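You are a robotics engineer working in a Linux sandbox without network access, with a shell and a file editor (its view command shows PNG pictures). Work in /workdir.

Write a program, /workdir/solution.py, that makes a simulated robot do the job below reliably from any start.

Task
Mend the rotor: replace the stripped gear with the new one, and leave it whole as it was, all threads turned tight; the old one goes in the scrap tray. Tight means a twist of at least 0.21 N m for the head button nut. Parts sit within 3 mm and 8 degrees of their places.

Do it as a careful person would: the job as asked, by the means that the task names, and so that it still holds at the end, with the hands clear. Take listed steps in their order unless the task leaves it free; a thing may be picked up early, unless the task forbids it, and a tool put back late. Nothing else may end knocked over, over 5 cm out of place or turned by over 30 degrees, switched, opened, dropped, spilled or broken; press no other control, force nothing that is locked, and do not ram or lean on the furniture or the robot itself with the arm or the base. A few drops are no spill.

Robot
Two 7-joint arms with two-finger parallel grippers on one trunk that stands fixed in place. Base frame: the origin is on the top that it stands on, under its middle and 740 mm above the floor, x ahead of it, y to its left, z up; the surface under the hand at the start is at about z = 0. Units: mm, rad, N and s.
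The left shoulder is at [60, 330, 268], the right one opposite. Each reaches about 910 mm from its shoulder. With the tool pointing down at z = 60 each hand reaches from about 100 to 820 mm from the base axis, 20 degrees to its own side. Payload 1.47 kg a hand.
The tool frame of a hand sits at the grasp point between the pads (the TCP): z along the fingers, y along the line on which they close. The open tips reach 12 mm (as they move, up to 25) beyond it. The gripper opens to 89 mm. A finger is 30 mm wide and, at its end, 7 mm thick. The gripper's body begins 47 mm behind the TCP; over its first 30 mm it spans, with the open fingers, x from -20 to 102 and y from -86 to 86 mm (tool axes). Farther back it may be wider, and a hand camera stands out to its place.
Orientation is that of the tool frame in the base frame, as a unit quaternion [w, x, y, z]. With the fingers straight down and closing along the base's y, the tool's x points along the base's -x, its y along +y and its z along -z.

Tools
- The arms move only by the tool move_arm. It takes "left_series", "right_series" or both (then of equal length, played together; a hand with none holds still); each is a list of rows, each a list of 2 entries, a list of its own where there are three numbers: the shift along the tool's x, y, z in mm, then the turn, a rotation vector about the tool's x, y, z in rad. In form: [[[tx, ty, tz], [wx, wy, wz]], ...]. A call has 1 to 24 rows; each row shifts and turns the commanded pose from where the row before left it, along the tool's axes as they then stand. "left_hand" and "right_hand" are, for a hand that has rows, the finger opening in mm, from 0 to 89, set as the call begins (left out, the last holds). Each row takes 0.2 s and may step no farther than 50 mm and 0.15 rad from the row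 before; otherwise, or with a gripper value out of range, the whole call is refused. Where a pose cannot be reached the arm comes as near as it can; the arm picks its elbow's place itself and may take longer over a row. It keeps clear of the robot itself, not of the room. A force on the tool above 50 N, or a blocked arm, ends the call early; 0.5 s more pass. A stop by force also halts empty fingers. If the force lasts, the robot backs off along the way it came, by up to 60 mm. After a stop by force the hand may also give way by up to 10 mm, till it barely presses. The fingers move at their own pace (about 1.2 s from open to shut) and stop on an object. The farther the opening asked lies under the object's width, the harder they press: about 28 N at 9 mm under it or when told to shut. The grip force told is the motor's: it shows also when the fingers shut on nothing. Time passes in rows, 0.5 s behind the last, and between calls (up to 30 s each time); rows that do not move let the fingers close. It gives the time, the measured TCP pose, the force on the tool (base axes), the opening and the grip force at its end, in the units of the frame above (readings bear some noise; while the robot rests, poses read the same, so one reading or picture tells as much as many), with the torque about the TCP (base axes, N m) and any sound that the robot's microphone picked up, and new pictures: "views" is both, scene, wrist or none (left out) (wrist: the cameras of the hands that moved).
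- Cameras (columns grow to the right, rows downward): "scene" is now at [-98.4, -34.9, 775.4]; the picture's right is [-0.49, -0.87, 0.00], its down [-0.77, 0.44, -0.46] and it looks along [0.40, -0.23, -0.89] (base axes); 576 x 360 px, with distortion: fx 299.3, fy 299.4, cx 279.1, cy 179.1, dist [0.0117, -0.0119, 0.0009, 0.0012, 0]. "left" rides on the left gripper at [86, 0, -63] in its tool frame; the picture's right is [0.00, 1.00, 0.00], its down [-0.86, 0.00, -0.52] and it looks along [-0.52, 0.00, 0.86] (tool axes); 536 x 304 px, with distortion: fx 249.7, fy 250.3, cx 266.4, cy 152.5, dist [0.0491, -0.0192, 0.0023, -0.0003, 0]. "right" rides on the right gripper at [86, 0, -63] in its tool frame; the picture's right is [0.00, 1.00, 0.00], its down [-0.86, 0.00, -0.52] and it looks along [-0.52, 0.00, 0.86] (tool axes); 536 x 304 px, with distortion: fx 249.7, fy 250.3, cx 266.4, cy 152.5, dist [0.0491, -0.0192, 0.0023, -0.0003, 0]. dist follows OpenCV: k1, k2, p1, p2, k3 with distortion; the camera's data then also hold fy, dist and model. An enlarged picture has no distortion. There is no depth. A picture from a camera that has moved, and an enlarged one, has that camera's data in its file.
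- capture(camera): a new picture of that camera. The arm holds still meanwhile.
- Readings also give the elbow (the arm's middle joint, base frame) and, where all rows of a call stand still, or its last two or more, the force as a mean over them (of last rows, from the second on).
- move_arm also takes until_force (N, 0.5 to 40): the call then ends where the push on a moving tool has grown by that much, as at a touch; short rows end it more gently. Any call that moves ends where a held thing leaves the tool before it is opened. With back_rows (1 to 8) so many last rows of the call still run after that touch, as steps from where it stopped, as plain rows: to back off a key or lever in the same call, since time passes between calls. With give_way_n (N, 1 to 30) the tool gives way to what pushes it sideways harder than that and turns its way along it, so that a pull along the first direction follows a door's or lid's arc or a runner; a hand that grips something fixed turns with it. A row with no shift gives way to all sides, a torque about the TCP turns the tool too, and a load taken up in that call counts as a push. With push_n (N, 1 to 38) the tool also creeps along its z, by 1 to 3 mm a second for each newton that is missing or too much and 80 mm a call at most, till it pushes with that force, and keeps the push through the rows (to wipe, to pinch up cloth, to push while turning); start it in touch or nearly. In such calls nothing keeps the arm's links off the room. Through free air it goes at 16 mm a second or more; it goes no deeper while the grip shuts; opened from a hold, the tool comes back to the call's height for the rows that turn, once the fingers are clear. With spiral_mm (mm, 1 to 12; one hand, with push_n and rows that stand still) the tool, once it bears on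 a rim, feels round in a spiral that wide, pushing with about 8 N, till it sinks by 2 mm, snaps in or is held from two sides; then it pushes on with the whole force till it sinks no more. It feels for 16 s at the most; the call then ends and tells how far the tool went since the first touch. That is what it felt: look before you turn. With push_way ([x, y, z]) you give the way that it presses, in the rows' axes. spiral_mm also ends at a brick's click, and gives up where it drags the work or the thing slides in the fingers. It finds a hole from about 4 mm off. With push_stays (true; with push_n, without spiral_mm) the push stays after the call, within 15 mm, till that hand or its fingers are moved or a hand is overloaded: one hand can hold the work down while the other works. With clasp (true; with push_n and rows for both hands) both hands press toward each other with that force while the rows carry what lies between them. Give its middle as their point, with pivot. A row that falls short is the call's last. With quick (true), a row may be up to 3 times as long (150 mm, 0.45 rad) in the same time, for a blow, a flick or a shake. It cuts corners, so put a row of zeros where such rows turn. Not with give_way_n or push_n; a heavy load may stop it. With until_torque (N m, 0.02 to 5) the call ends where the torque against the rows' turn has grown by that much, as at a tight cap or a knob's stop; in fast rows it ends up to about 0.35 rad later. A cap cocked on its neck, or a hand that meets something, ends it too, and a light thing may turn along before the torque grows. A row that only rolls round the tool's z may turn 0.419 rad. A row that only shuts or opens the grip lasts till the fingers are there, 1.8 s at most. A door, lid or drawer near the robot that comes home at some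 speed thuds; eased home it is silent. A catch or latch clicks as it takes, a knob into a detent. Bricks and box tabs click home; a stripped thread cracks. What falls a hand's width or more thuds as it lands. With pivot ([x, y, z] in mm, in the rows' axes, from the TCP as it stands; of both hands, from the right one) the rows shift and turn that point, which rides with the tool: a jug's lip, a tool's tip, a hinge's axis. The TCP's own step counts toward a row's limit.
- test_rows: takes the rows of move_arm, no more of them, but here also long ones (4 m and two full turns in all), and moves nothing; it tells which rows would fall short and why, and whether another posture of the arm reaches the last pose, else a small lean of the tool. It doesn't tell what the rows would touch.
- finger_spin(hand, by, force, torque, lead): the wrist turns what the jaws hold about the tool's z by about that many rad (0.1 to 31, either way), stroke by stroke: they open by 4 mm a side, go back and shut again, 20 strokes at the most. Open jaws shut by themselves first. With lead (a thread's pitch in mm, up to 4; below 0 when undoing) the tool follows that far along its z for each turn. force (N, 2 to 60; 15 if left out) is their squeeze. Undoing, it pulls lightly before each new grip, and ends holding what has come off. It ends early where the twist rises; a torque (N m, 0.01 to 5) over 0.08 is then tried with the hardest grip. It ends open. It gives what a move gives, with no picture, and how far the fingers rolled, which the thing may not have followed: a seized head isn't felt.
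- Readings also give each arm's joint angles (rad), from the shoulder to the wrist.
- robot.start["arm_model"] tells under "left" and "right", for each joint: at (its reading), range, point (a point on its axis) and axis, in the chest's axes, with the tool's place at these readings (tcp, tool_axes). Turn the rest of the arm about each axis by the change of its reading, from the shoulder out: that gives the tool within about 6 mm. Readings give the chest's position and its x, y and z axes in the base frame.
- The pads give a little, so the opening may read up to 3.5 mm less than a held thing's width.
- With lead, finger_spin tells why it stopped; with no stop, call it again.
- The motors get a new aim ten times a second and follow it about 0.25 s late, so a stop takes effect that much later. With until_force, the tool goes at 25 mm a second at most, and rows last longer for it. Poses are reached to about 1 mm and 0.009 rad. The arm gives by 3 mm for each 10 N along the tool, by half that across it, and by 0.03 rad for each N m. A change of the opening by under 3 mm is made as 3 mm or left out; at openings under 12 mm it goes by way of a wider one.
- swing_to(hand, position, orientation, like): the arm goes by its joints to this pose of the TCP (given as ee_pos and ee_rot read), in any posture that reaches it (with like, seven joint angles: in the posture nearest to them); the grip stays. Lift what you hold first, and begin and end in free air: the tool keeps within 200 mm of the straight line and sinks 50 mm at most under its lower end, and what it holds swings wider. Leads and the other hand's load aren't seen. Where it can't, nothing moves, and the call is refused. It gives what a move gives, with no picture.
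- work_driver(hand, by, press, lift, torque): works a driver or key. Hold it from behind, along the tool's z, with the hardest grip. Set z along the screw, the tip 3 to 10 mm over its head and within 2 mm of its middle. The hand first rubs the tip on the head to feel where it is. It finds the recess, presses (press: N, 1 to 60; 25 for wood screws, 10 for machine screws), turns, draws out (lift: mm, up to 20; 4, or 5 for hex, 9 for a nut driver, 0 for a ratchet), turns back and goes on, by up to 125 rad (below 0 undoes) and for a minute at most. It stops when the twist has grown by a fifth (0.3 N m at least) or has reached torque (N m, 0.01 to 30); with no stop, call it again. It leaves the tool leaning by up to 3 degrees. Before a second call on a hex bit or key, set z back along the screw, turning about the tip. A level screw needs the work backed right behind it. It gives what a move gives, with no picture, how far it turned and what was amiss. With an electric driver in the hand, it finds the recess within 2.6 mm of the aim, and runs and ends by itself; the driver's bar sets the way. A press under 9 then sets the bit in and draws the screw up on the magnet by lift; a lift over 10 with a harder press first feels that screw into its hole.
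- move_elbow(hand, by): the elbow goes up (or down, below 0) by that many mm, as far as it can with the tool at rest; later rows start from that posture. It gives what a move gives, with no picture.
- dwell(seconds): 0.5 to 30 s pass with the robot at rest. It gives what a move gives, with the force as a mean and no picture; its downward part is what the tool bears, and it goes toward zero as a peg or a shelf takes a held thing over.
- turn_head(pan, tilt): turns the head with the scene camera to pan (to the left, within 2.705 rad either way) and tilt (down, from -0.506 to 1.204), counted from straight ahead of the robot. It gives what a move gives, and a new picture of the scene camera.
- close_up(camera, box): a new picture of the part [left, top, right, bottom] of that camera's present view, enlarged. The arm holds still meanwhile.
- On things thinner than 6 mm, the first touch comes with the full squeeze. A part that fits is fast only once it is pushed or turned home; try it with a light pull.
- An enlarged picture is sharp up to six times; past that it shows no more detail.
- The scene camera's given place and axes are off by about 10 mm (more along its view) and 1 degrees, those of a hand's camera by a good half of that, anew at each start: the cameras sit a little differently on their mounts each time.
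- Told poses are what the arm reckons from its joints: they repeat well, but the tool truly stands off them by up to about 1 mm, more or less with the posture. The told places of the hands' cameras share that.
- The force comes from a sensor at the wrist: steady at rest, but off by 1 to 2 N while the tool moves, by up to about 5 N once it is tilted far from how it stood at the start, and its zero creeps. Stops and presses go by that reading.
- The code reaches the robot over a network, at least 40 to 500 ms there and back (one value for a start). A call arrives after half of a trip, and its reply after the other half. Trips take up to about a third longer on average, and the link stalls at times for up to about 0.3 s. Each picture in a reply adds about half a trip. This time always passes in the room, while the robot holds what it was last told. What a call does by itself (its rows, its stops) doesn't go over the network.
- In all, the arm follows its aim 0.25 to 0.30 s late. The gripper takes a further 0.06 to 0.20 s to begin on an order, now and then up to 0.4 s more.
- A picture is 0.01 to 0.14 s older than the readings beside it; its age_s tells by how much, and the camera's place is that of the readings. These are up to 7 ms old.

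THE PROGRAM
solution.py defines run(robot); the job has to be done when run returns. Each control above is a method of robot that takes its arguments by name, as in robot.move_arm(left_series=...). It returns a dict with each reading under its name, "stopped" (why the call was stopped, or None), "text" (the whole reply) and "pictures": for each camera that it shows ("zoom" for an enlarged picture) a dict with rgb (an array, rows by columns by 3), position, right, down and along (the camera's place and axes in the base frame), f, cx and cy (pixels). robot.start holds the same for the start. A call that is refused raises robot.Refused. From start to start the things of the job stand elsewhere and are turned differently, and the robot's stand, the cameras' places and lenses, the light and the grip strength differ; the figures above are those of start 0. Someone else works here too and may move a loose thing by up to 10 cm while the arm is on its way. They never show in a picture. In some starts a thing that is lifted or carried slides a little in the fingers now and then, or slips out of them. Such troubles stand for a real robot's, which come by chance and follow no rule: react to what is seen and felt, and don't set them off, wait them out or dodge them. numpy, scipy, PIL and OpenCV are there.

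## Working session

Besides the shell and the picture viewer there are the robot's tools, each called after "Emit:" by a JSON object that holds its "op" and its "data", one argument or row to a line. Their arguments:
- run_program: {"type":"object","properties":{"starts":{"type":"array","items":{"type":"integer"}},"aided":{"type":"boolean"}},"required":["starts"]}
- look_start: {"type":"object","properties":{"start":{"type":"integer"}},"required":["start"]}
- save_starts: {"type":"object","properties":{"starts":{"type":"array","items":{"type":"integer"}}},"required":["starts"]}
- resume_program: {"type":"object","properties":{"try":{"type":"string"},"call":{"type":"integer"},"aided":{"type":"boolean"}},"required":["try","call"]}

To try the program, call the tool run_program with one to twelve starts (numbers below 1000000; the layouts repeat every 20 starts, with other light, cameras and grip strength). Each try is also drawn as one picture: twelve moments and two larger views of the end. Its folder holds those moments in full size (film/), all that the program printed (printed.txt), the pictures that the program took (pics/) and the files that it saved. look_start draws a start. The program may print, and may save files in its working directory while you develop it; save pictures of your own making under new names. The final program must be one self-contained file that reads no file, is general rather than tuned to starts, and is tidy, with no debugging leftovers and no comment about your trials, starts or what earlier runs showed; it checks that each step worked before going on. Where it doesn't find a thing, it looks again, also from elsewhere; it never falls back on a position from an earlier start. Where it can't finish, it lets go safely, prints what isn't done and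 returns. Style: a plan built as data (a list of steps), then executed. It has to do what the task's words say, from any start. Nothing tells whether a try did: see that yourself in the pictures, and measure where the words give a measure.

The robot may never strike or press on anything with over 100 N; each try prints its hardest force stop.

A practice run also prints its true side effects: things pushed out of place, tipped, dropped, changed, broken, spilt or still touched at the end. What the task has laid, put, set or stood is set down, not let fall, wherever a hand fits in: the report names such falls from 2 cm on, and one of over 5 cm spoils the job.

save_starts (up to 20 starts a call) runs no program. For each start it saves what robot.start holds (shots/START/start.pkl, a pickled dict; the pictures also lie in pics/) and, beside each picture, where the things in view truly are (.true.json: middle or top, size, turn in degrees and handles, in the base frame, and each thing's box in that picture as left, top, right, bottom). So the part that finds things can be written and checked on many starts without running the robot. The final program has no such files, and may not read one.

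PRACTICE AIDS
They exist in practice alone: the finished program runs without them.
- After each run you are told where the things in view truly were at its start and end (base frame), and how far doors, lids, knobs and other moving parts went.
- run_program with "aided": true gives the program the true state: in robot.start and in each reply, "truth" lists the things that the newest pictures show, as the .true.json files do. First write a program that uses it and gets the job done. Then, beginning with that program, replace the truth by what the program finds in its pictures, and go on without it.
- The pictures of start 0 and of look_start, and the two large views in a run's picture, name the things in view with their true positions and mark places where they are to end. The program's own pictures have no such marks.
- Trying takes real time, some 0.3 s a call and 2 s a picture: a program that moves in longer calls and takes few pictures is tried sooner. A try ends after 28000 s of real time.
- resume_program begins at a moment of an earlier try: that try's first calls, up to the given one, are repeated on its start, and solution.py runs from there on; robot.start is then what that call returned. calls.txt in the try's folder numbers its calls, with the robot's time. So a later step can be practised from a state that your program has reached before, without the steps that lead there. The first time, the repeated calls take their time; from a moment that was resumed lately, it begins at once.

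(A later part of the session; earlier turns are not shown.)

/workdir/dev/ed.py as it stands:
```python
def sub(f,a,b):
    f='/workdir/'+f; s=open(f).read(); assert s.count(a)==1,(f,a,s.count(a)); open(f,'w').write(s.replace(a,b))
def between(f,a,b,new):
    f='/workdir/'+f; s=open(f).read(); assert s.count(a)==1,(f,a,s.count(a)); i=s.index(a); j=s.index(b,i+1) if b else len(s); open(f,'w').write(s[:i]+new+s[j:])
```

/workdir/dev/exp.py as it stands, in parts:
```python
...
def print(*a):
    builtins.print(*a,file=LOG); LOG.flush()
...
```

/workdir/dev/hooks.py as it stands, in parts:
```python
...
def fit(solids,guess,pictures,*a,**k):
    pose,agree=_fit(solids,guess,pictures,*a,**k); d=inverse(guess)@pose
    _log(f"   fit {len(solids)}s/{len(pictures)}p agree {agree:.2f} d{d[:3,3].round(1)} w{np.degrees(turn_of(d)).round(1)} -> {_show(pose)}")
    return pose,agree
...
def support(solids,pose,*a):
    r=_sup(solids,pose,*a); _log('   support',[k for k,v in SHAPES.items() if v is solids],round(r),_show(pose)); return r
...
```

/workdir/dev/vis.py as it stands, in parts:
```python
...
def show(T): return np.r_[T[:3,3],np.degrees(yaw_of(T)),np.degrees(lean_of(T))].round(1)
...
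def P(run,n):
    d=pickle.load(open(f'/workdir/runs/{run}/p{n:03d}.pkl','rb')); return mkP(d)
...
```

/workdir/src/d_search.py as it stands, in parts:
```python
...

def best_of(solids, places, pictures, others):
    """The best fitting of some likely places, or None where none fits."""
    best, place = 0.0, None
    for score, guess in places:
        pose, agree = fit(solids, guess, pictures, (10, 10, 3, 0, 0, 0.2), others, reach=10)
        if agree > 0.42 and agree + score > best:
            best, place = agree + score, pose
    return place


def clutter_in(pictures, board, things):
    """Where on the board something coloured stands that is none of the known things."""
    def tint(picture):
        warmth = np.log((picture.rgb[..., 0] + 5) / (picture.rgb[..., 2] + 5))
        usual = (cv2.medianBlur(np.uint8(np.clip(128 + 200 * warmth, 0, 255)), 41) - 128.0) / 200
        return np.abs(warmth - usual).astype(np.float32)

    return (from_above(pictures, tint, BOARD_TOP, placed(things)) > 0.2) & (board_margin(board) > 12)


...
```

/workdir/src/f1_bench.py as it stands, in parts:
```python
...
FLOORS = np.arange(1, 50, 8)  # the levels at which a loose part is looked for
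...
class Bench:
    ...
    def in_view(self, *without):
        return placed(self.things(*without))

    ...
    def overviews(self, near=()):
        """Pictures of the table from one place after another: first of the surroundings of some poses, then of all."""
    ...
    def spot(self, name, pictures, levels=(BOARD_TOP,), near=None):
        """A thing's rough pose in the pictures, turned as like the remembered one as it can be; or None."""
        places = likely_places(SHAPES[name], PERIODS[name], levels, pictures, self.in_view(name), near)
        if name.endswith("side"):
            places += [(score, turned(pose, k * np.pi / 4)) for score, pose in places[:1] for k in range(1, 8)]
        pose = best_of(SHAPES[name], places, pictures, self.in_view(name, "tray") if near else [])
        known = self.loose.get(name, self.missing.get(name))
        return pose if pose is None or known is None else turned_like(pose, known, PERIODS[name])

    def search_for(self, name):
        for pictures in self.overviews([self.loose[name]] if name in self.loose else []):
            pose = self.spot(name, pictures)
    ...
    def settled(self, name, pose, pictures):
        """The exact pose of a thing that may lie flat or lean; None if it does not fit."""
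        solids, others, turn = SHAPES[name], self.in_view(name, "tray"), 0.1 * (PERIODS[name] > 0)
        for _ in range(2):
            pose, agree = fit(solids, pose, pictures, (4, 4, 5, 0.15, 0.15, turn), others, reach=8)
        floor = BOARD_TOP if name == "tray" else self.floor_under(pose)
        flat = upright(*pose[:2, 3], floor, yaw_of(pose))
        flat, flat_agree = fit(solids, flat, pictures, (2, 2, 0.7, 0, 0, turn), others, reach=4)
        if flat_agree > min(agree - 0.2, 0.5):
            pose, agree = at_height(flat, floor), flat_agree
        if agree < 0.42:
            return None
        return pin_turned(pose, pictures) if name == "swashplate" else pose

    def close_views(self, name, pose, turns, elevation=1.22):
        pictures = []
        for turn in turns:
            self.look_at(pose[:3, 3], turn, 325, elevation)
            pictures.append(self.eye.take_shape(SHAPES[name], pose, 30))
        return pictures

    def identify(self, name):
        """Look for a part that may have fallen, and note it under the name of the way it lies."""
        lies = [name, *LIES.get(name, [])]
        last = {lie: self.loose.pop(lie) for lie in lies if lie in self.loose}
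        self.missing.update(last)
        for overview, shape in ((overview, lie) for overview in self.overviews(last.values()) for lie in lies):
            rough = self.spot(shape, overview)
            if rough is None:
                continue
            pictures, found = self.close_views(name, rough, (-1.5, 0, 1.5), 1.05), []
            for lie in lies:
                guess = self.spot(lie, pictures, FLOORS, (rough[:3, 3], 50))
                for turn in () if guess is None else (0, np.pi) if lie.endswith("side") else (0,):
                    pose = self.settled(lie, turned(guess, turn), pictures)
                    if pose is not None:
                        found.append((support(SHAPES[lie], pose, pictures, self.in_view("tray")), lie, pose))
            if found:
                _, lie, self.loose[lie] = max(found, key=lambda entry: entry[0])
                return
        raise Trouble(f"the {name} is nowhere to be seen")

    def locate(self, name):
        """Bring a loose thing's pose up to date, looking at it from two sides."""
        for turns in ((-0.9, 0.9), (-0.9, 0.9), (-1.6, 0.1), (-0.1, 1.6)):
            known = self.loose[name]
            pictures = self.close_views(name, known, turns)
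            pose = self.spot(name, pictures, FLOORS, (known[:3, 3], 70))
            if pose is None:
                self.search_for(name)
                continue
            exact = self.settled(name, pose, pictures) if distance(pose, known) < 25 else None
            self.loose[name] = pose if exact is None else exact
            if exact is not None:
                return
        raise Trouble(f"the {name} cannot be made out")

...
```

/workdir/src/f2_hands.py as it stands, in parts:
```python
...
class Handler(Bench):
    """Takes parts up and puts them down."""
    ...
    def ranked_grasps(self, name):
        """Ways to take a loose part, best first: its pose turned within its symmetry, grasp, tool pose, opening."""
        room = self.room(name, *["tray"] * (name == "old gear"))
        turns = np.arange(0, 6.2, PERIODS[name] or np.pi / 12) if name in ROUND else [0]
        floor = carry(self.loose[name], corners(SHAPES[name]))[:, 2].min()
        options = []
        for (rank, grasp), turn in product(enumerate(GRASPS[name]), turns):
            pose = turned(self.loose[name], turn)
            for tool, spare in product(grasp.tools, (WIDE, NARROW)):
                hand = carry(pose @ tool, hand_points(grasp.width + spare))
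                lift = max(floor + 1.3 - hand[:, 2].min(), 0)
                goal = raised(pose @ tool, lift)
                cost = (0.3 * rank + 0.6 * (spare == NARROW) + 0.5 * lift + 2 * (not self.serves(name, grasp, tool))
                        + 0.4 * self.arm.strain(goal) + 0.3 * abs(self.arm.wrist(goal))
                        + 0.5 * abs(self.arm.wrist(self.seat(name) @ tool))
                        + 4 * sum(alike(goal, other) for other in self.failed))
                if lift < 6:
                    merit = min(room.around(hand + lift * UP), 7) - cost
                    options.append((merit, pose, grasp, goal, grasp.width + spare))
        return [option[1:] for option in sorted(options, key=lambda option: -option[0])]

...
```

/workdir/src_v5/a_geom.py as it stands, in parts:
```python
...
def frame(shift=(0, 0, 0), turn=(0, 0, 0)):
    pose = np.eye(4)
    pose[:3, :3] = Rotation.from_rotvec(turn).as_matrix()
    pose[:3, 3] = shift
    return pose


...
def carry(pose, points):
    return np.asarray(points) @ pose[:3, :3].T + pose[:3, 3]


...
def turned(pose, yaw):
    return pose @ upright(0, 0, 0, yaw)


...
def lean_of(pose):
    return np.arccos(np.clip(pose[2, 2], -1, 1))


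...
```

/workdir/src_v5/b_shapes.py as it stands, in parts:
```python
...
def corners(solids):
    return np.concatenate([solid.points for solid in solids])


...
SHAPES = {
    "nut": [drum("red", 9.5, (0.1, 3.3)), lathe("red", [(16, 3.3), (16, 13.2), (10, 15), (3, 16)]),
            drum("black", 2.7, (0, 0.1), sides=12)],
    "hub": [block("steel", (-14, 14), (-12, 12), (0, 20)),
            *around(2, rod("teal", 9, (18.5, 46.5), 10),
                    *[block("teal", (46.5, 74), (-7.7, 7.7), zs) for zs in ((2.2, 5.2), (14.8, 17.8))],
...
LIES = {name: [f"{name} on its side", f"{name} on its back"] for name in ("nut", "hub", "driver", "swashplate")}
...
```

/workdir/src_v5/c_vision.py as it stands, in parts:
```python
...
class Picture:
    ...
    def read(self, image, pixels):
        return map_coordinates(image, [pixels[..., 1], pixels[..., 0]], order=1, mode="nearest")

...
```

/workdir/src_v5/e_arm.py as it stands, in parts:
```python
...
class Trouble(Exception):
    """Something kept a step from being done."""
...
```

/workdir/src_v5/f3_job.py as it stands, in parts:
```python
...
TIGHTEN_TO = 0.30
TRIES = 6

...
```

```bash
cd /workdir; python3 - <<'E'
import sys; sys.path.insert(0,'dev')
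from ed import sub, between
between('src/d_search.py','def best_of(','def clutter_in(','''def fit_leaning(solids, guess, pictures, others):
    for _ in range(3):
        guess, agree = fit(solids, guess, pictures, (4, 4, 5, 0.15, 0.15, 0.1), others, reach=8)
    return guess, agree


def best_of(solids, places, pictures, others, may_lean=False):
    """The best fitting of some likely places, or None where none fits."""
    fits = [(score, *fit(solids, guess, pictures, (10, 10, 3, 0, 0, 0.2), others, reach=10)) for score, guess in places]
    if may_lean and all(agree < 0.55 for _, _, agree in fits):
        for score, guess, _ in sorted(fits, key=lambda found: -found[0] - found[2])[:2]:
            pose, agree = fit_leaning(solids, guess, pictures, others)
            fits.append((score, pose, agree - 0.1))
    fits = [(score + agree, pose) for score, pose, agree in fits if agree > 0.42]
    return max(fits, key=lambda found: found[0], default=(0, None))[1]


''')
sub('src/f1_bench.py','''        pose = best_of(SHAPES[name], places, pictures, self.in_view(name, "tray") if near else [])
        known = self.loose.get(name, self.missing.get(name))
''','''        known = self.loose.get(name, self.missing.get(name))
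        if near and known is not None and lean_of(known) > 0.1:
            places.append((0.5, known))
        pose = best_of(SHAPES[name], places, pictures, self.in_view(name, "tray") if near else [], may_lean=True)
''')
sub('src/f1_bench.py','''        for _ in range(2):
            pose, agree = fit(solids, pose, pictures, (4, 4, 5, 0.15, 0.15, turn), others, reach=8)
''','''        pose, agree = fit_leaning(solids, pose, pictures, others)
''')
between('src/f1_bench.py','    def identify(self, name):','    def locate(self, name):','''    def make_out(self, lies, rough, pictures):
        """Which of its ways to lie a part shows in close pictures, and its pose; None if none fits."""
        found = []
        for lie in lies:
            guess = self.spot(lie, pictures, FLOORS, (rough[:3, 3], 50))
            for turn in () if guess is None else (0, np.pi) if lie.endswith("side") else (0,):
                pose = self.settled(lie, turned(guess, turn), pictures)
                if pose is not None:
                    found.append((support(SHAPES[lie], pose, pictures, self.in_view("tray")), lie, pose))
        return max(found, key=lambda entry: entry[0])[1:] if found else None

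    def identify(self, name):
        """Look for a part that may have fallen, and note it under the name of the way it lies."""
        lies = [name, *LIES.get(name, [])]
        last = {lie: self.loose.pop(lie) for lie in lies if lie in self.loose}
        self.missing.update(last)
        for overview, shape in ((overview, lie) for overview in self.overviews(last.values()) for lie in lies):
            rough = self.spot(shape, overview)
            found = rough is not None and self.make_out(lies, rough, self.close_views(name, rough, (-1.5, 0, 1.5), 1.05))
            if found:
                self.loose.update([found])
                return
        raise Trouble(f"the {name} is nowhere to be seen")

''')
sub('src/f2_hands.py','4 * sum(alike','15 * sum(alike')
sub('src/f3_job.py','TRIES = 6','TRIES = 12')
E
cat > dev/offl.py <<'E'
"""offline: redo make_out on saved close views of identify"""
import sys,time; sys.path.insert(0,'/workdir/dev')
from vis import *
for _f in sorted(glob.glob('/workdir/src/[ef]*.py')): exec(compile(open(_f).read(),_f,'exec'))
def bench(p,name):
    b=Handler.__new__(Handler); b.missing={}
    for k,v in p.state.items(): setattr(b,k,v.copy() if isinstance(v,dict) else v)
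    return b
def cases(run):
    L=open(f'/workdir/runs/{run}/log.txt').read().split('\n'); name=None; out=[]; pics=[]; rough=None
    import re
    for l in L:
        m=re.match(r' *> identify (.*)',l)
        if m: name=m.group(1).strip(); first=True
        m=re.match(r' *pic (\d+)',l)
        if m: pics.append(int(m.group(1)))
        m=re.match(r' *> spot (.*?) \[ *1 +9 .*\] \(\[(.*)\],50\)',l)
        if m and m.group(1)==name: out.append((name,pics[-3:],np.array(m.group(2).split(),float),first)); first=False
    return out
def centre(lie,pose):
    pts=carry(pose,corners(SHAPES[lie])); return (pts.min(0)+pts.max(0))/2
if __name__=='__main__':
    for run in sys.argv[1:]:
        k=0
        for name,ns,rough,first in cases(run):
            k=0 if first else k+1
            if k>1: continue
            ps=[P(run,n) for n in ns]; b=bench(ps[-1],name); t=time.time()
            r=b.make_out([name,*LIES.get(name,[])],frame(rough),ps); T=ps[-1].raw.get(name)
            print(run,ns[0],name,'true',T and (T['centre'],T['yaw'],T['tilt']),'->',r and (r[0],(centre(*r)-T['centre']).round() if T else '',show(r[1])[3:]),'%.0fs'%(time.time()-t),flush=True)
E
(python3 dev/offl.py 044_start111 044_start112 044_start109 044_start105 > /tmp/a.txt 2>&1 & python3 dev/offl.py 044_start106 044_start107 044_start108 044_start110 041_start86 > /tmp/b.txt 2>&1; wait); cat /tmp/a.txt /tmp/b.txt | sed 's/044_start//; s/array//g; s/  */ /g'
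```

```text
111 14 hub true ([347.0, -6.0, 28.0], -111.0, 8) -> ('hub', ([-1., 0., -1.]), ([69.2, 8.2])) 16s
111 17 hub true ([347.0, -6.0, 28.0], -111.0, 8) -> ('hub', ([-1., 0., -1.]), ([69.3, 8.3])) 15s
111 103 hub true ([347.0, -6.0, 28.0], -111.0, 8) -> ('hub', ([-1., 0., -1.]), ([69.2, 8.6])) 13s
111 106 hub true ([347.0, -6.0, 28.0], -111.0, 8) -> ('hub', ([-1., 0., -1.]), ([69.3, 8.6])) 12s
111 171 hub true ([347.0, -6.0, 28.0], -111.0, 8) -> ('hub', ([-1., 0., -1.]), ([69.3, 8.3])) 12s
111 174 hub true ([347.0, -6.0, 28.0], -111.0, 8) -> ('hub', ([-1., 0., -1.]), ([69.2, 8. ])) 12s
111 239 hub true ([347.0, -6.0, 28.0], -111.0, 8) -> ('hub', ([-1., 0., -1.]), ([69.3, 8.6])) 11s
111 242 hub true ([347.0, -6.0, 28.0], -111.0, 8) -> ('hub', ([-1., 0., -1.]), ([69.2, 8.3])) 12s
111 307 hub true ([347.0, -6.0, 28.0], -111.0, 8) -> ('hub', ([-1., 0., -1.]), ([69.2, 8.2])) 11s
111 310 hub true ([347.0, -6.0, 28.0], -111.0, 8) -> ('hub', ([-1., 0., -1.]), ([69.3, 8.2])) 12s
112 29 bridge true ([287.0, 37.0, 26.0], -105.0, 0) -> ('bridge', ([-8., 2., 0.]), ([-105., 0.])) 2s
112 67 collar true ([346.0, -71.0, 32.0], -23.0, 0) -> ('collar', ([ 0., -1., -0.]), ([1.3, 1.6])) 5s
112 79 collar true ([346.0, -71.0, 32.0], -23.0, 0) -> ('collar', ([ 0., -1., -1.]), ([-1.5, 4.1])) 5s
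112 104 swashplate true ([230.0, 85.0, 21.0], -14.0, 0) -> ('swashplate', ([-3., -0., -0.]), ([-14.4, 0. ])) 3s
112 130 hub true ([349.0, -3.0, 27.0], -112.0, 7) -> ('hub', ([-0., -0., -0.]), ([68.5, 7. ])) 13s
112 133 hub true ([349.0, -3.0, 27.0], -112.0, 7) -> ('hub', ([-0., -0., -0.]), ([68.5, 7. ])) 14s
112 219 hub true ([349.0, -3.0, 27.0], -112.0, 7) -> ('hub', ([-0., -0., -0.]), ([68.5, 7.1])) 15s
112 222 hub true ([349.0, -3.0, 27.0], -112.0, 7) -> ('hub', ([-0., -0., -0.]), ([68.5, 7.1])) 15s
112 287 hub true ([349.0, -3.0, 27.0], -112.0, 7) -> ('hub', ([ 0., -0., -0.]), ([68.5, 7.1])) 15s
112 290 hub true ([349.0, -3.0, 27.0], -112.0, 7) -> ('hub', ([-0., -0., -0.]), ([68.5, 7.1])) 14s
112 355 hub true ([349.0, -3.0, 27.0], -112.0, 7) -> ('hub', ([-0., -0., -0.]), ([68.5, 7.1])) 15s
112 358 hub true ([349.0, -3.0, 27.0], -112.0, 7) -> ('hub', ([-0., -0., -1.]), ([68.5, 7.1])) 16s
112 423 hub true ([349.0, -3.0, 27.0], -112.0, 7) -> ('hub', ([ 0., -0., -0.]), ([68.5, 7.1])) 15s
112 426 hub true ([349.0, -3.0, 27.0], -112.0, 7) -> ('hub', ([-0., -0., -0.]), ([68.5, 7.1])) 14s
109 11 nut true ([350.0, 83.0, 17.0], -145.0, 0) -> ('nut', ([ 0., -0., 0.]), ([3., 0.])) 8s
109 22 nut true ([379.0, 31.0, 17.0], -150.0, 0) -> ('nut', ([-0., -0., 0.]), ([-0., 0.])) 8s
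109 43 hub true ([369.0, 61.0, 19.0], -75.0, 0) -> ('hub', ([1., 0., 0.]), ([104.9, 0. ])) 10s
109 61 swashplate true ([348.0, -102.0, 37.0], -82.0, 0) -> ('swashplate', ([-0., -1., 1.]), ([-83.3, 0.7])) 7s
109 73 swashplate true ([366.0, -88.0, 24.0], -76.0, 18) -> ('swashplate', ([-2., -3., 0.]), ([-76.8, 19.6])) 8s
109 91 collar true ([290.0, -13.0, 16.0], -97.0, 0) -> ('collar', ([-0., 0., -0.]), ([-4.2, 0. ])) 5s
109 120 new gear true ([203.0, -129.0, 31.0], -148.0, 14) -> ('new gear', ([ 1., 1., -4.]), ([32.4, 13.3])) 4s
109 124 new gear true ([203.0, -129.0, 31.0], -148.0, 14) -> ('new gear', ([ 1., 1., -4.]), ([32.5, 13.3])) 4s
109 158 new gear true ([203.0, -129.0, 31.0], -148.0, 14) -> ('new gear', ([ 1., 1., -4.]), ([32.4, 13.3])) 4s
109 165 new gear true ([203.0, -129.0, 31.0], -148.0, 14) -> ('new gear', ([ 1., 1., -4.]), ([32.4, 13.3])) 4s
109 187 new gear true ([203.0, -129.0, 31.0], -148.0, 14) -> ('new gear', ([ 1., 1., -4.]), ([32.4, 13.3])) 4s
109 194 new gear true ([203.0, -129.0, 31.0], -148.0, 14) -> ('new gear', ([ 1., 1., -4.]), ([32.4, 13.3])) 4s
109 213 new gear true ([203.0, -129.0, 31.0], -148.0, 14) -> ('new gear', ([ 1., 1., -4.]), ([32.4, 13.3])) 4s
109 218 new gear true ([203.0, -129.0, 31.0], -148.0, 14) -> ('new gear', ([ 1., 1., -4.]), ([32.4, 13.3])) 4s
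109 239 new gear true ([203.0, -129.0, 31.0], -148.0, 14) -> ('new gear', ([ 1., 1., -4.]), ([32.4, 13.3])) 4s
109 246 new gear true ([203.0, -129.0, 31.0], -148.0, 14) -> ('new gear', ([ 1., 1., -4.]), ([32.4, 13.3])) 4s
105 77 driver true ([290.0, -56.0, 19.0], -109.0, 17) -> ('driver', ([ 0., 0., -1.]), ([71.1, 17.5])) 9s
105 80 driver true ([290.0, -56.0, 19.0], -109.0, 17) -> ('driver', ([ 0., 0., -1.]), ([71. , 17.8])) 9s
105 100 driver true ([290.0, -56.0, 19.0], -109.0, 17) -> ('driver', ([ 0., 0., -1.]), ([71. , 17.6])) 7s
105 103 driver true ([290.0, -56.0, 19.0], -109.0, 17) -> ('driver', ([ 0., 0., -0.]), ([71. , 17.9])) 7s
105 160 driver true ([290.0, -56.0, 19.0], -109.0, 17) -> ('driver', ([ 0., 0., -1.]), ([71.3, 17.9])) 8s
105 163 driver true ([290.0, -56.0, 19.0], -109.0, 17) -> ('driver', ([ 0., 0., -1.]), ([71.1, 17.7])) 8s
105 178 driver true ([290.0, -56.0, 19.0], -109.0, 17) -> ('driver', ([ 0., 0., -0.]), ([71.3, 18.1])) 9s
105 181 driver true ([290.0, -56.0, 19.0], -109.0, 17) -> ('driver', ([ 0., 0., -1.]), ([71.2, 17.5])) 8s
105 199 driver true ([290.0, -56.0, 19.0], -109.0, 17) -> ('driver', ([ 0., 0., -1.]), ([71.3, 18. ])) 8s
105 202 driver true ([290.0, -56.0, 19.0], -109.0, 17) -> ('driver', ([ 0., 0., -0.]), ([71.8, 18. ])) 9s
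106 11 nut true ([343.0, -7.0, 17.0], 1.0, 0) -> ('nut', ([-0., 1., 0.]), ([2.5, 0. ])) 8s
106 96 hub true ([358.0, 19.0, 19.0], -115.0, 0) -> ('hub', ([-0., 0., 0.]), ([65.4, 0. ])) 11s
107 14 hub true ([201.0, 48.0, 21.0], -115.0, 90) -> ('hub on its side', ([ 0., -0., 0.]), ([-115.1, 0. ])) 11s
107 24 hub true ([200.0, -53.0, 19.0], -61.0, 0) -> ('hub', ([-0., 0., 0.]), ([119.5, 0. ])) 8s
107 69 collar true ([274.0, -144.0, 58.0], 165.0, 0) -> ('collar', ([-0., -0., -0.]), ([-1.3, 4.9])) 6s
108 70 swashplate true ([381.0, -41.0, 21.0], -32.0, 0) -> ('swashplate', ([-5., -1., -0.]), ([-30.7, 0. ])) 5s
108 96 hub true ([344.0, 5.0, 19.0], -113.0, 0) -> ('hub', ([-1., 0., 0.]), ([66.7, 0. ])) 8s
110 11 nut true ([304.0, -46.0, 17.0], 32.0, 0) -> ('nut', ([0., 1., 0.]), ([0., 0.])) 5s
110 37 swashplate true ([271.0, -22.0, 21.0], -44.0, 0) -> ('swashplate', ([-3., -2., -0.]), ([-45.3, 0. ])) 5s
110 52 bridge true ([380.0, -122.0, 26.0], -104.0, 0) -> ('bridge', ([-8., 4., 0.]), ([-103.4, 0. ])) 2s
110 81 new gear true ([92.0, 100.0, 11.0], -171.0, 0) -> ('new gear', ([-0., 1., -0.]), ([8.9, 0. ])) 1s
110 99 new gear true ([210.0, -42.0, 20.0], -93.0, 0) -> ('new gear', ([-0., 1., 0.]), ([27.3, 0. ])) 2s
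110 126 bridge true ([331.0, -134.0, 33.0], -48.0, 16) -> ('bridge', ([-11., -8., -6.]), ([-47.4, 14.8])) 3s
110 138 bridge true ([331.0, -134.0, 33.0], -48.0, 16) -> ('bridge', ([-11., -9., -6.]), ([-47.5, 15. ])) 3s
110 157 swashplate true ([390.0, -86.0, 21.0], -141.0, 0) -> ('swashplate', ([-3., 3., -0.]), ([-141.2, 0. ])) 5s
041_start86 21 driver true ([391.0, -287.0, 23.0], 24.0, 90) -> ('driver on its side', ([ 1., -1., -2.]), ([24.2, 0. ])) 6s
041_start86 29 driver true ([186.0, -75.0, 16.0], -155.0, 180) -> ('driver on its back', ([ 1., 1., -0.]), ([25.5, 0. ])) 5s
041_start86 37 driver true ([374.0, -292.0, 16.0], 82.0, 0) -> ('driver', ([0., 1., 0.]), ([86.1, 0. ])) 6s
041_start86 48 swashplate true ([396.0, -43.0, 42.0], -150.0, 90) -> ('swashplate on its side', ([ 5., 1., -11.]), ([-152., 0.])) 5s
041_start86 56 swashplate true ([179.0, -62.0, 21.0], -156.0, 180) -> ('swashplate on its back', ([ 5., -10., -0.]), ([-1.3, 0. ])) 5s
041_start86 64 swashplate true ([406.0, -36.0, 39.0], 42.0, 90) -> ('swashplate on its side', ([-8., -4., -8.]), ([41.5, 0. ])) 4s
041_start86 72 swashplate true ([341.0, 118.0, 21.0], -30.0, 0) -> ('swashplate', ([-3., -1., -0.]), ([-32.6, 0. ])) 5s
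041_start86 86 collar true ([407.0, -45.0, 19.0], -136.0, 90) -> ('collar on its side', ([ 0., 0., -0.]), ([-137.5, 0. ])) 4s
041_start86 100 collar true ([382.0, -49.0, 16.0], 37.0, 0) -> ('collar', ([ 1., 0., -0.]), ([-1.4, 0. ])) 4s
041_start86 108 nut true ([228.0, -477.0, 24.0], 120.0, 90) -> ('nut on its side', ([-0., -1., 1.]), ([-60.2, 0. ])) 6s
041_start86 117 nut true ([228.0, -477.0, 24.0], 120.0, 90) -> ('nut on its side', ([-0., -1., 1.]), ([-61.1, 0. ])) 5s
041_start86 133 nut true ([217.0, -488.0, 17.0], 14.0, 0) -> ('nut', ([ 0., -0., 0.]), ([-3.5, 0. ])) 6s
```

```bash
cd /workdir && ls && wc -l src/*.py && cat build.sh && awk 'length>120 {print FILENAME": "FNR}' src/*.py && cat dev/x_drop.py
```

```text
build.sh
dev
pics
runs
shots
solution.py
src
src_v1
src_v2
src_v3
src_v4
src_v5
start0
   95 src/a_geom.py
  125 src/b_shapes.py
  204 src/c_vision.py
  187 src/d_search.py
  213 src/e_arm.py
  245 src/f1_bench.py
  358 src/f2_hands.py
  250 src/f3_job.py
 1677 total
#!/bin/bash
cd /workdir; cat src/[a-f]*.py > solution.py
[ "$1" = dev ] && cat dev/hooks.py $2 >> solution.py
python3 -c "import ast;ast.parse(open('/workdir/solution.py').read())" && wc -l solution.py
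src/f1_bench.py: 184

# ---- dev experiment: lose the held part at random moments
import os as _os
_rng=np.random.default_rng(int.from_bytes(_os.urandom(4),'little')); _drops={}
_play=Arm.play
def _p(s,rows,gap=None,**o):
    j=_S.job
    if j is not None and s.side=='right' and j.held and s.squeezing and gap is None and not set(o)-{'until_force'} and _drops.get((j.held,_S.label[0]),0)<2 and sum(_drops.values())<7:
        rows=np.array(rows,float); w=np.linalg.norm(rows[:,:3],axis=1)
        hit=np.flatnonzero(_rng.random(len(rows))<w/1500)
        if len(hit):
            k=hit[0]; key=(j.held,_S.label[0]); g=s.gap; share=_rng.random()
            if not _play(s,np.vstack([rows[:k],share*rows[k:k+1]]),**o): return False
            _drops[key]=_drops.get(key,0)+1; _log('INJECT',key,_S.label[-1],_show(j.carried())); print('inject',j.held,_S.label[-1],j.carried()[:3,3].round())
            rest=np.vstack([(1-share)*rows[k:k+1],rows[k+1:k+2]]) if not o else [STILL]
            _play(s,rest,g+6); _play(s,[STILL],g-11); s.stopped='INJECTED'; s.aim=s.pose
            return False
    return _play(s,rows,gap,**o)
Arm.play=_p
```

```bash
cd /workdir && cat src/a_geom.py src/b_shapes.py
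```

```text
"""Mend the rotor: strip the mast, scrap the old gear, fit the new one and rebuild the stack.

The right arm does the work and sees with its own camera. Lengths are in mm, angles in rad,
poses are 4 x 4 matrices in the base frame. A thing's own frame lies in the middle of its foot.
"""
from contextlib import suppress
from dataclasses import dataclass, replace
from functools import cached_property
from itertools import cycle, product

import cv2
import numpy as np
from scipy.ndimage import distance_transform_edt, map_coordinates, maximum_filter1d
from scipy.spatial import ConvexHull
from scipy.spatial.transform import Rotation

UP = np.array([0.0, 0.0, 1.0])


# ---------------------------------------------------------------- geometry

def frame(shift=(0, 0, 0), turn=(0, 0, 0)):
    pose = np.eye(4)
    pose[:3, :3] = Rotation.from_rotvec(turn).as_matrix()
    pose[:3, 3] = shift
    return pose


def upright(x, y, z, yaw=0.0):
    return frame((x, y, z), (0, 0, yaw))


def carry(pose, points):
    return np.asarray(points) @ pose[:3, :3].T + pose[:3, 3]


def inverse(pose):
    return np.linalg.inv(pose)


def raised(pose, height):
    return frame(height * UP) @ pose


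def turned(pose, yaw):
    return pose @ upright(0, 0, 0, yaw)


def at_height(pose, z):
    return raised(pose, z - pose[2, 3])


def turn_of(pose):
    return Rotation.from_matrix(pose[:3, :3]).as_rotvec()


def yaw_of(pose):
    return np.arctan2(pose[1, 0], pose[0, 0])


def lean_of(pose):
    return np.arccos(np.clip(pose[2, 2], -1, 1))


def wrap(angle, period=2 * np.pi):
    return (angle + period / 2) % period - period / 2


def yaw_between(pose, goal, period=2 * np.pi):
    """The least turn that makes a thing which repeats after period (0: a round one) look as at the goal."""
    return wrap(yaw_of(goal) - yaw_of(pose), period) if period else 0.0


def turned_like(pose, goal, period):
    """The pose that looks the same as this one and has the yaw nearest to the goal's."""
    return turned(pose, yaw_of(goal) - yaw_of(pose) - yaw_between(pose, goal, period))


def distance(a, b):
    return np.linalg.norm(a[:3, 3] - b[:3, 3])


def alike(a, b):
    return distance(a, b) < 6 and np.linalg.norm(turn_of(inverse(a) @ b)) < 0.3


def pointing_down(heading, dip=0.0):
    """Tool axes with the camera looking along heading; dip lowers the camera's side."""
    return frame(turn=(0, 0, heading)) @ frame(turn=(0, np.pi - dip, 0))


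def heading_of(tool):
    return np.arctan2(-tool[0, 1], tool[1, 1])


# ---------------------------------------------------------------- shapes

class Solid:
    """A convex piece of a thing."""

    def __init__(self, colour, points):
        hull = ConvexHull(points)
        self.colour = colour
        self.points = hull.points[hull.vertices]
        self.planes = np.unique(hull.equations.round(4), axis=0)

    def moved(self, pose):
        return Solid(self.colour, carry(pose, self.points))

    def depth(self, origin, rays):
        """How far along each ray it is met; infinite where it is missed."""
        gap = -(self.planes[:, :3] @ origin + self.planes[:, 3])
        rate = rays @ self.planes[:, :3].T
        rate[np.abs(rate) < 1e-9] = 1e-9
        reach = gap / rate
        enter = np.where(rate < 0, reach, 0).max(1)
        leave = np.where(rate > 0, reach, np.inf).min(1)
        return np.where(enter < leave, enter, np.inf)


def block(colour, xs, ys, zs):
    return Solid(colour, [(x, y, z) for x in xs for y in ys for z in zs])


def lathe(colour, rings, x=0.0, y=0.0, sides=24):
    angles = np.arange(sides) * 2 * np.pi / sides
    return Solid(colour, [(x + r * np.cos(a), y + r * np.sin(a), z) for r, z in rings for a in angles])


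def drum(colour, radius, zs, x=0.0, y=0.0, sides=24):
    return lathe(colour, [(radius, z) for z in zs], x, y, sides)


def rod(colour, radius, span, z, yaw=0.0):
    return drum(colour, radius, span, sides=16).moved(upright(0, 0, z, yaw) @ frame(turn=(0, np.pi / 2, 0)))


def around(count, *solids):
    return [s.moved(upright(0, 0, 0, 2 * np.pi * k / count)) for k in range(count) for s in solids]


def rounded_square(colour, half, corner, zs):
    angles = np.radians(np.arange(0, 91, 30))
    rim = [(half - corner + corner * np.cos(a), half - corner + corner * np.sin(a)) for a in angles]
    return Solid(colour, [(i * x, j * y, z) for x, y in rim for i in (-1, 1) for j in (-1, 1) for z in zs])


def corners(solids):
    return np.concatenate([solid.points for solid in solids])


def centred(solids, pose):
    """The pose shifted so that the solids stand on the level 0, their middle over the origin."""
    points = carry(pose, corners(solids))
    return frame(-np.append((points.min(0) + points.max(0))[:2] / 2, points[:, 2].min())) @ pose


def lying(name, roll, yaw=0.0):
    """A part's body when it has been turned by yaw and then rolled over by roll, in degrees."""
    body = [solid for solid in SHAPES[name] if solid.colour != "plain"]
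    pose = centred(body, frame(turn=(np.radians(roll), 0, 0)) @ upright(0, 0, 0, np.radians(yaw)))
    return [solid.moved(pose) for solid in body]


SHAPES = {
    "nut": [drum("red", 9.5, (0.1, 3.3)), lathe("red", [(16, 3.3), (16, 13.2), (10, 15), (3, 16)]),
            drum("black", 2.7, (0, 0.1), sides=12)],
    "hub": [block("steel", (-14, 14), (-12, 12), (0, 20)),
            *around(2, rod("teal", 9, (18.5, 46.5), 10),
                    *[block("teal", (46.5, 74), (-7.7, 7.7), zs) for zs in ((2.2, 5.2), (14.8, 17.8))],
                    drum("steel", 2.2, (2, 18), x=66, sides=12), drum("steel", 4, (17.8, 19.4), x=66, sides=12))],
    "driver": [drum("brass", 12, (0.5, 14)), *around(2, block("dark", (-4, 24), (12, 15.5), (4, 10)))],
    "swashplate": [drum("steel", 8.5, (0, 2.3)), drum("blue", 22, (2.3, 12.3)), drum("plain", 15, (12.3, 16.6)),
                   drum("steel", 16.3, (16.6, 18.2)), drum("brass", 8, (18.2, 23.2)),
                   rod("plain", 1.8, (22, 46), 5.8, np.pi / 2)],
    "bridge": [block("red", (-8.5, 8.5), (15, 36), (0, 9)), block("red", (-76, 76), (-15, 15), (0, 9)),
               drum("steel", 12, (9, 14)), block("plain", (-8, 8), (36, 40), (0, 34)),
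               *around(2, drum("hole", 3, (9, 9.1), x=67.2, sides=12))],
    "collar": [drum("brass", 9.9, (0, 13.4))],
    "old gear": [drum("tan", 49, (0, 8), sides=40), drum("plain", 14, (8, 22))],
    "new gear": [drum("plain", 49.3, (0, 7.9), sides=40), drum("white", 49.3, (7.9, 8), sides=40),
                 drum("plain", 13, (8, 22)), *around(6, drum("hole", 8.5, (8, 8.1), x=30, sides=16))],
    "tray": [rounded_square("red", 70, 13, (0, 24.5))],
    "stand": [block("dark", (-85, 85), (-60, 60), (0, 15)), block("brass", (-30, 30), (-62, -53), (15, 15.2)),
              drum("plain", 36, (26, 34)), drum("plain", 5, (34, 157), sides=8),
              *around(2, drum("plain", 6, (15, 83), x=67, sides=8))],
    "board": [block("grey", (-365, 365), (-140, 140), (0, 9))],
}
# The turn after which a thing looks the same again; 0 for a round one.
PERIODS = {"nut": 0, "collar": 0, "swashplate": 0, "old gear": 0, "new gear": np.pi / 3, "tray": np.pi / 2,
           "hub": np.pi, "driver": np.pi, "board": np.pi, "bridge": 2 * np.pi, "stand": 2 * np.pi}

# A fallen part counts as a shape of its own for each way it can lie. On its side, its top faces along -y.
LIES = {name: [f"{name} on its side", f"{name} on its back"] for name in ("nut", "hub", "driver", "swashplate")}
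LIES["collar"] = ["collar on its side"]
for part, lies in LIES.items():
    for lie, roll in zip(lies, (90, 180)):
        SHAPES[lie] = lying(part, roll, -54 if lie == "driver on its side" else 0)
        PERIODS[lie] = PERIODS[part] if roll == 180 else np.pi

BOARD_TOP = 9.0
TRAY_FLOOR = 4.0
MAST_TOP = 157.0
SEATS = {"old gear": 34, "collar": 56, "bridge": 70, "swashplate": 84, "driver": 108, "hub": 126, "nut": 146}
SEATS["new gear"] = SEATS["old gear"]


def tip_reach(gap):
    """How far the finger tips reach beyond the TCP at an opening."""
    return np.interp(gap, [0, 21, 30, 44, 60, 89], [24.8, 25.4, 25.1, 24.0, 21.4, 12.6])


def fingers(gap, spare):
    """Both fingers in the tool frame, grown by spare."""
    tip, pad = tip_reach(gap), gap / 2
    rows = [(tip + spare, 7), (tip - 15, 13), (tip - 40, 27), (-47, 45)]
    return around(2, Solid("hand", [(x, y, z) for x in (-15 - spare, 15 + spare) for z, thick in rows
                                    for y in (pad - spare / 2, pad + thick + spare)]))
```

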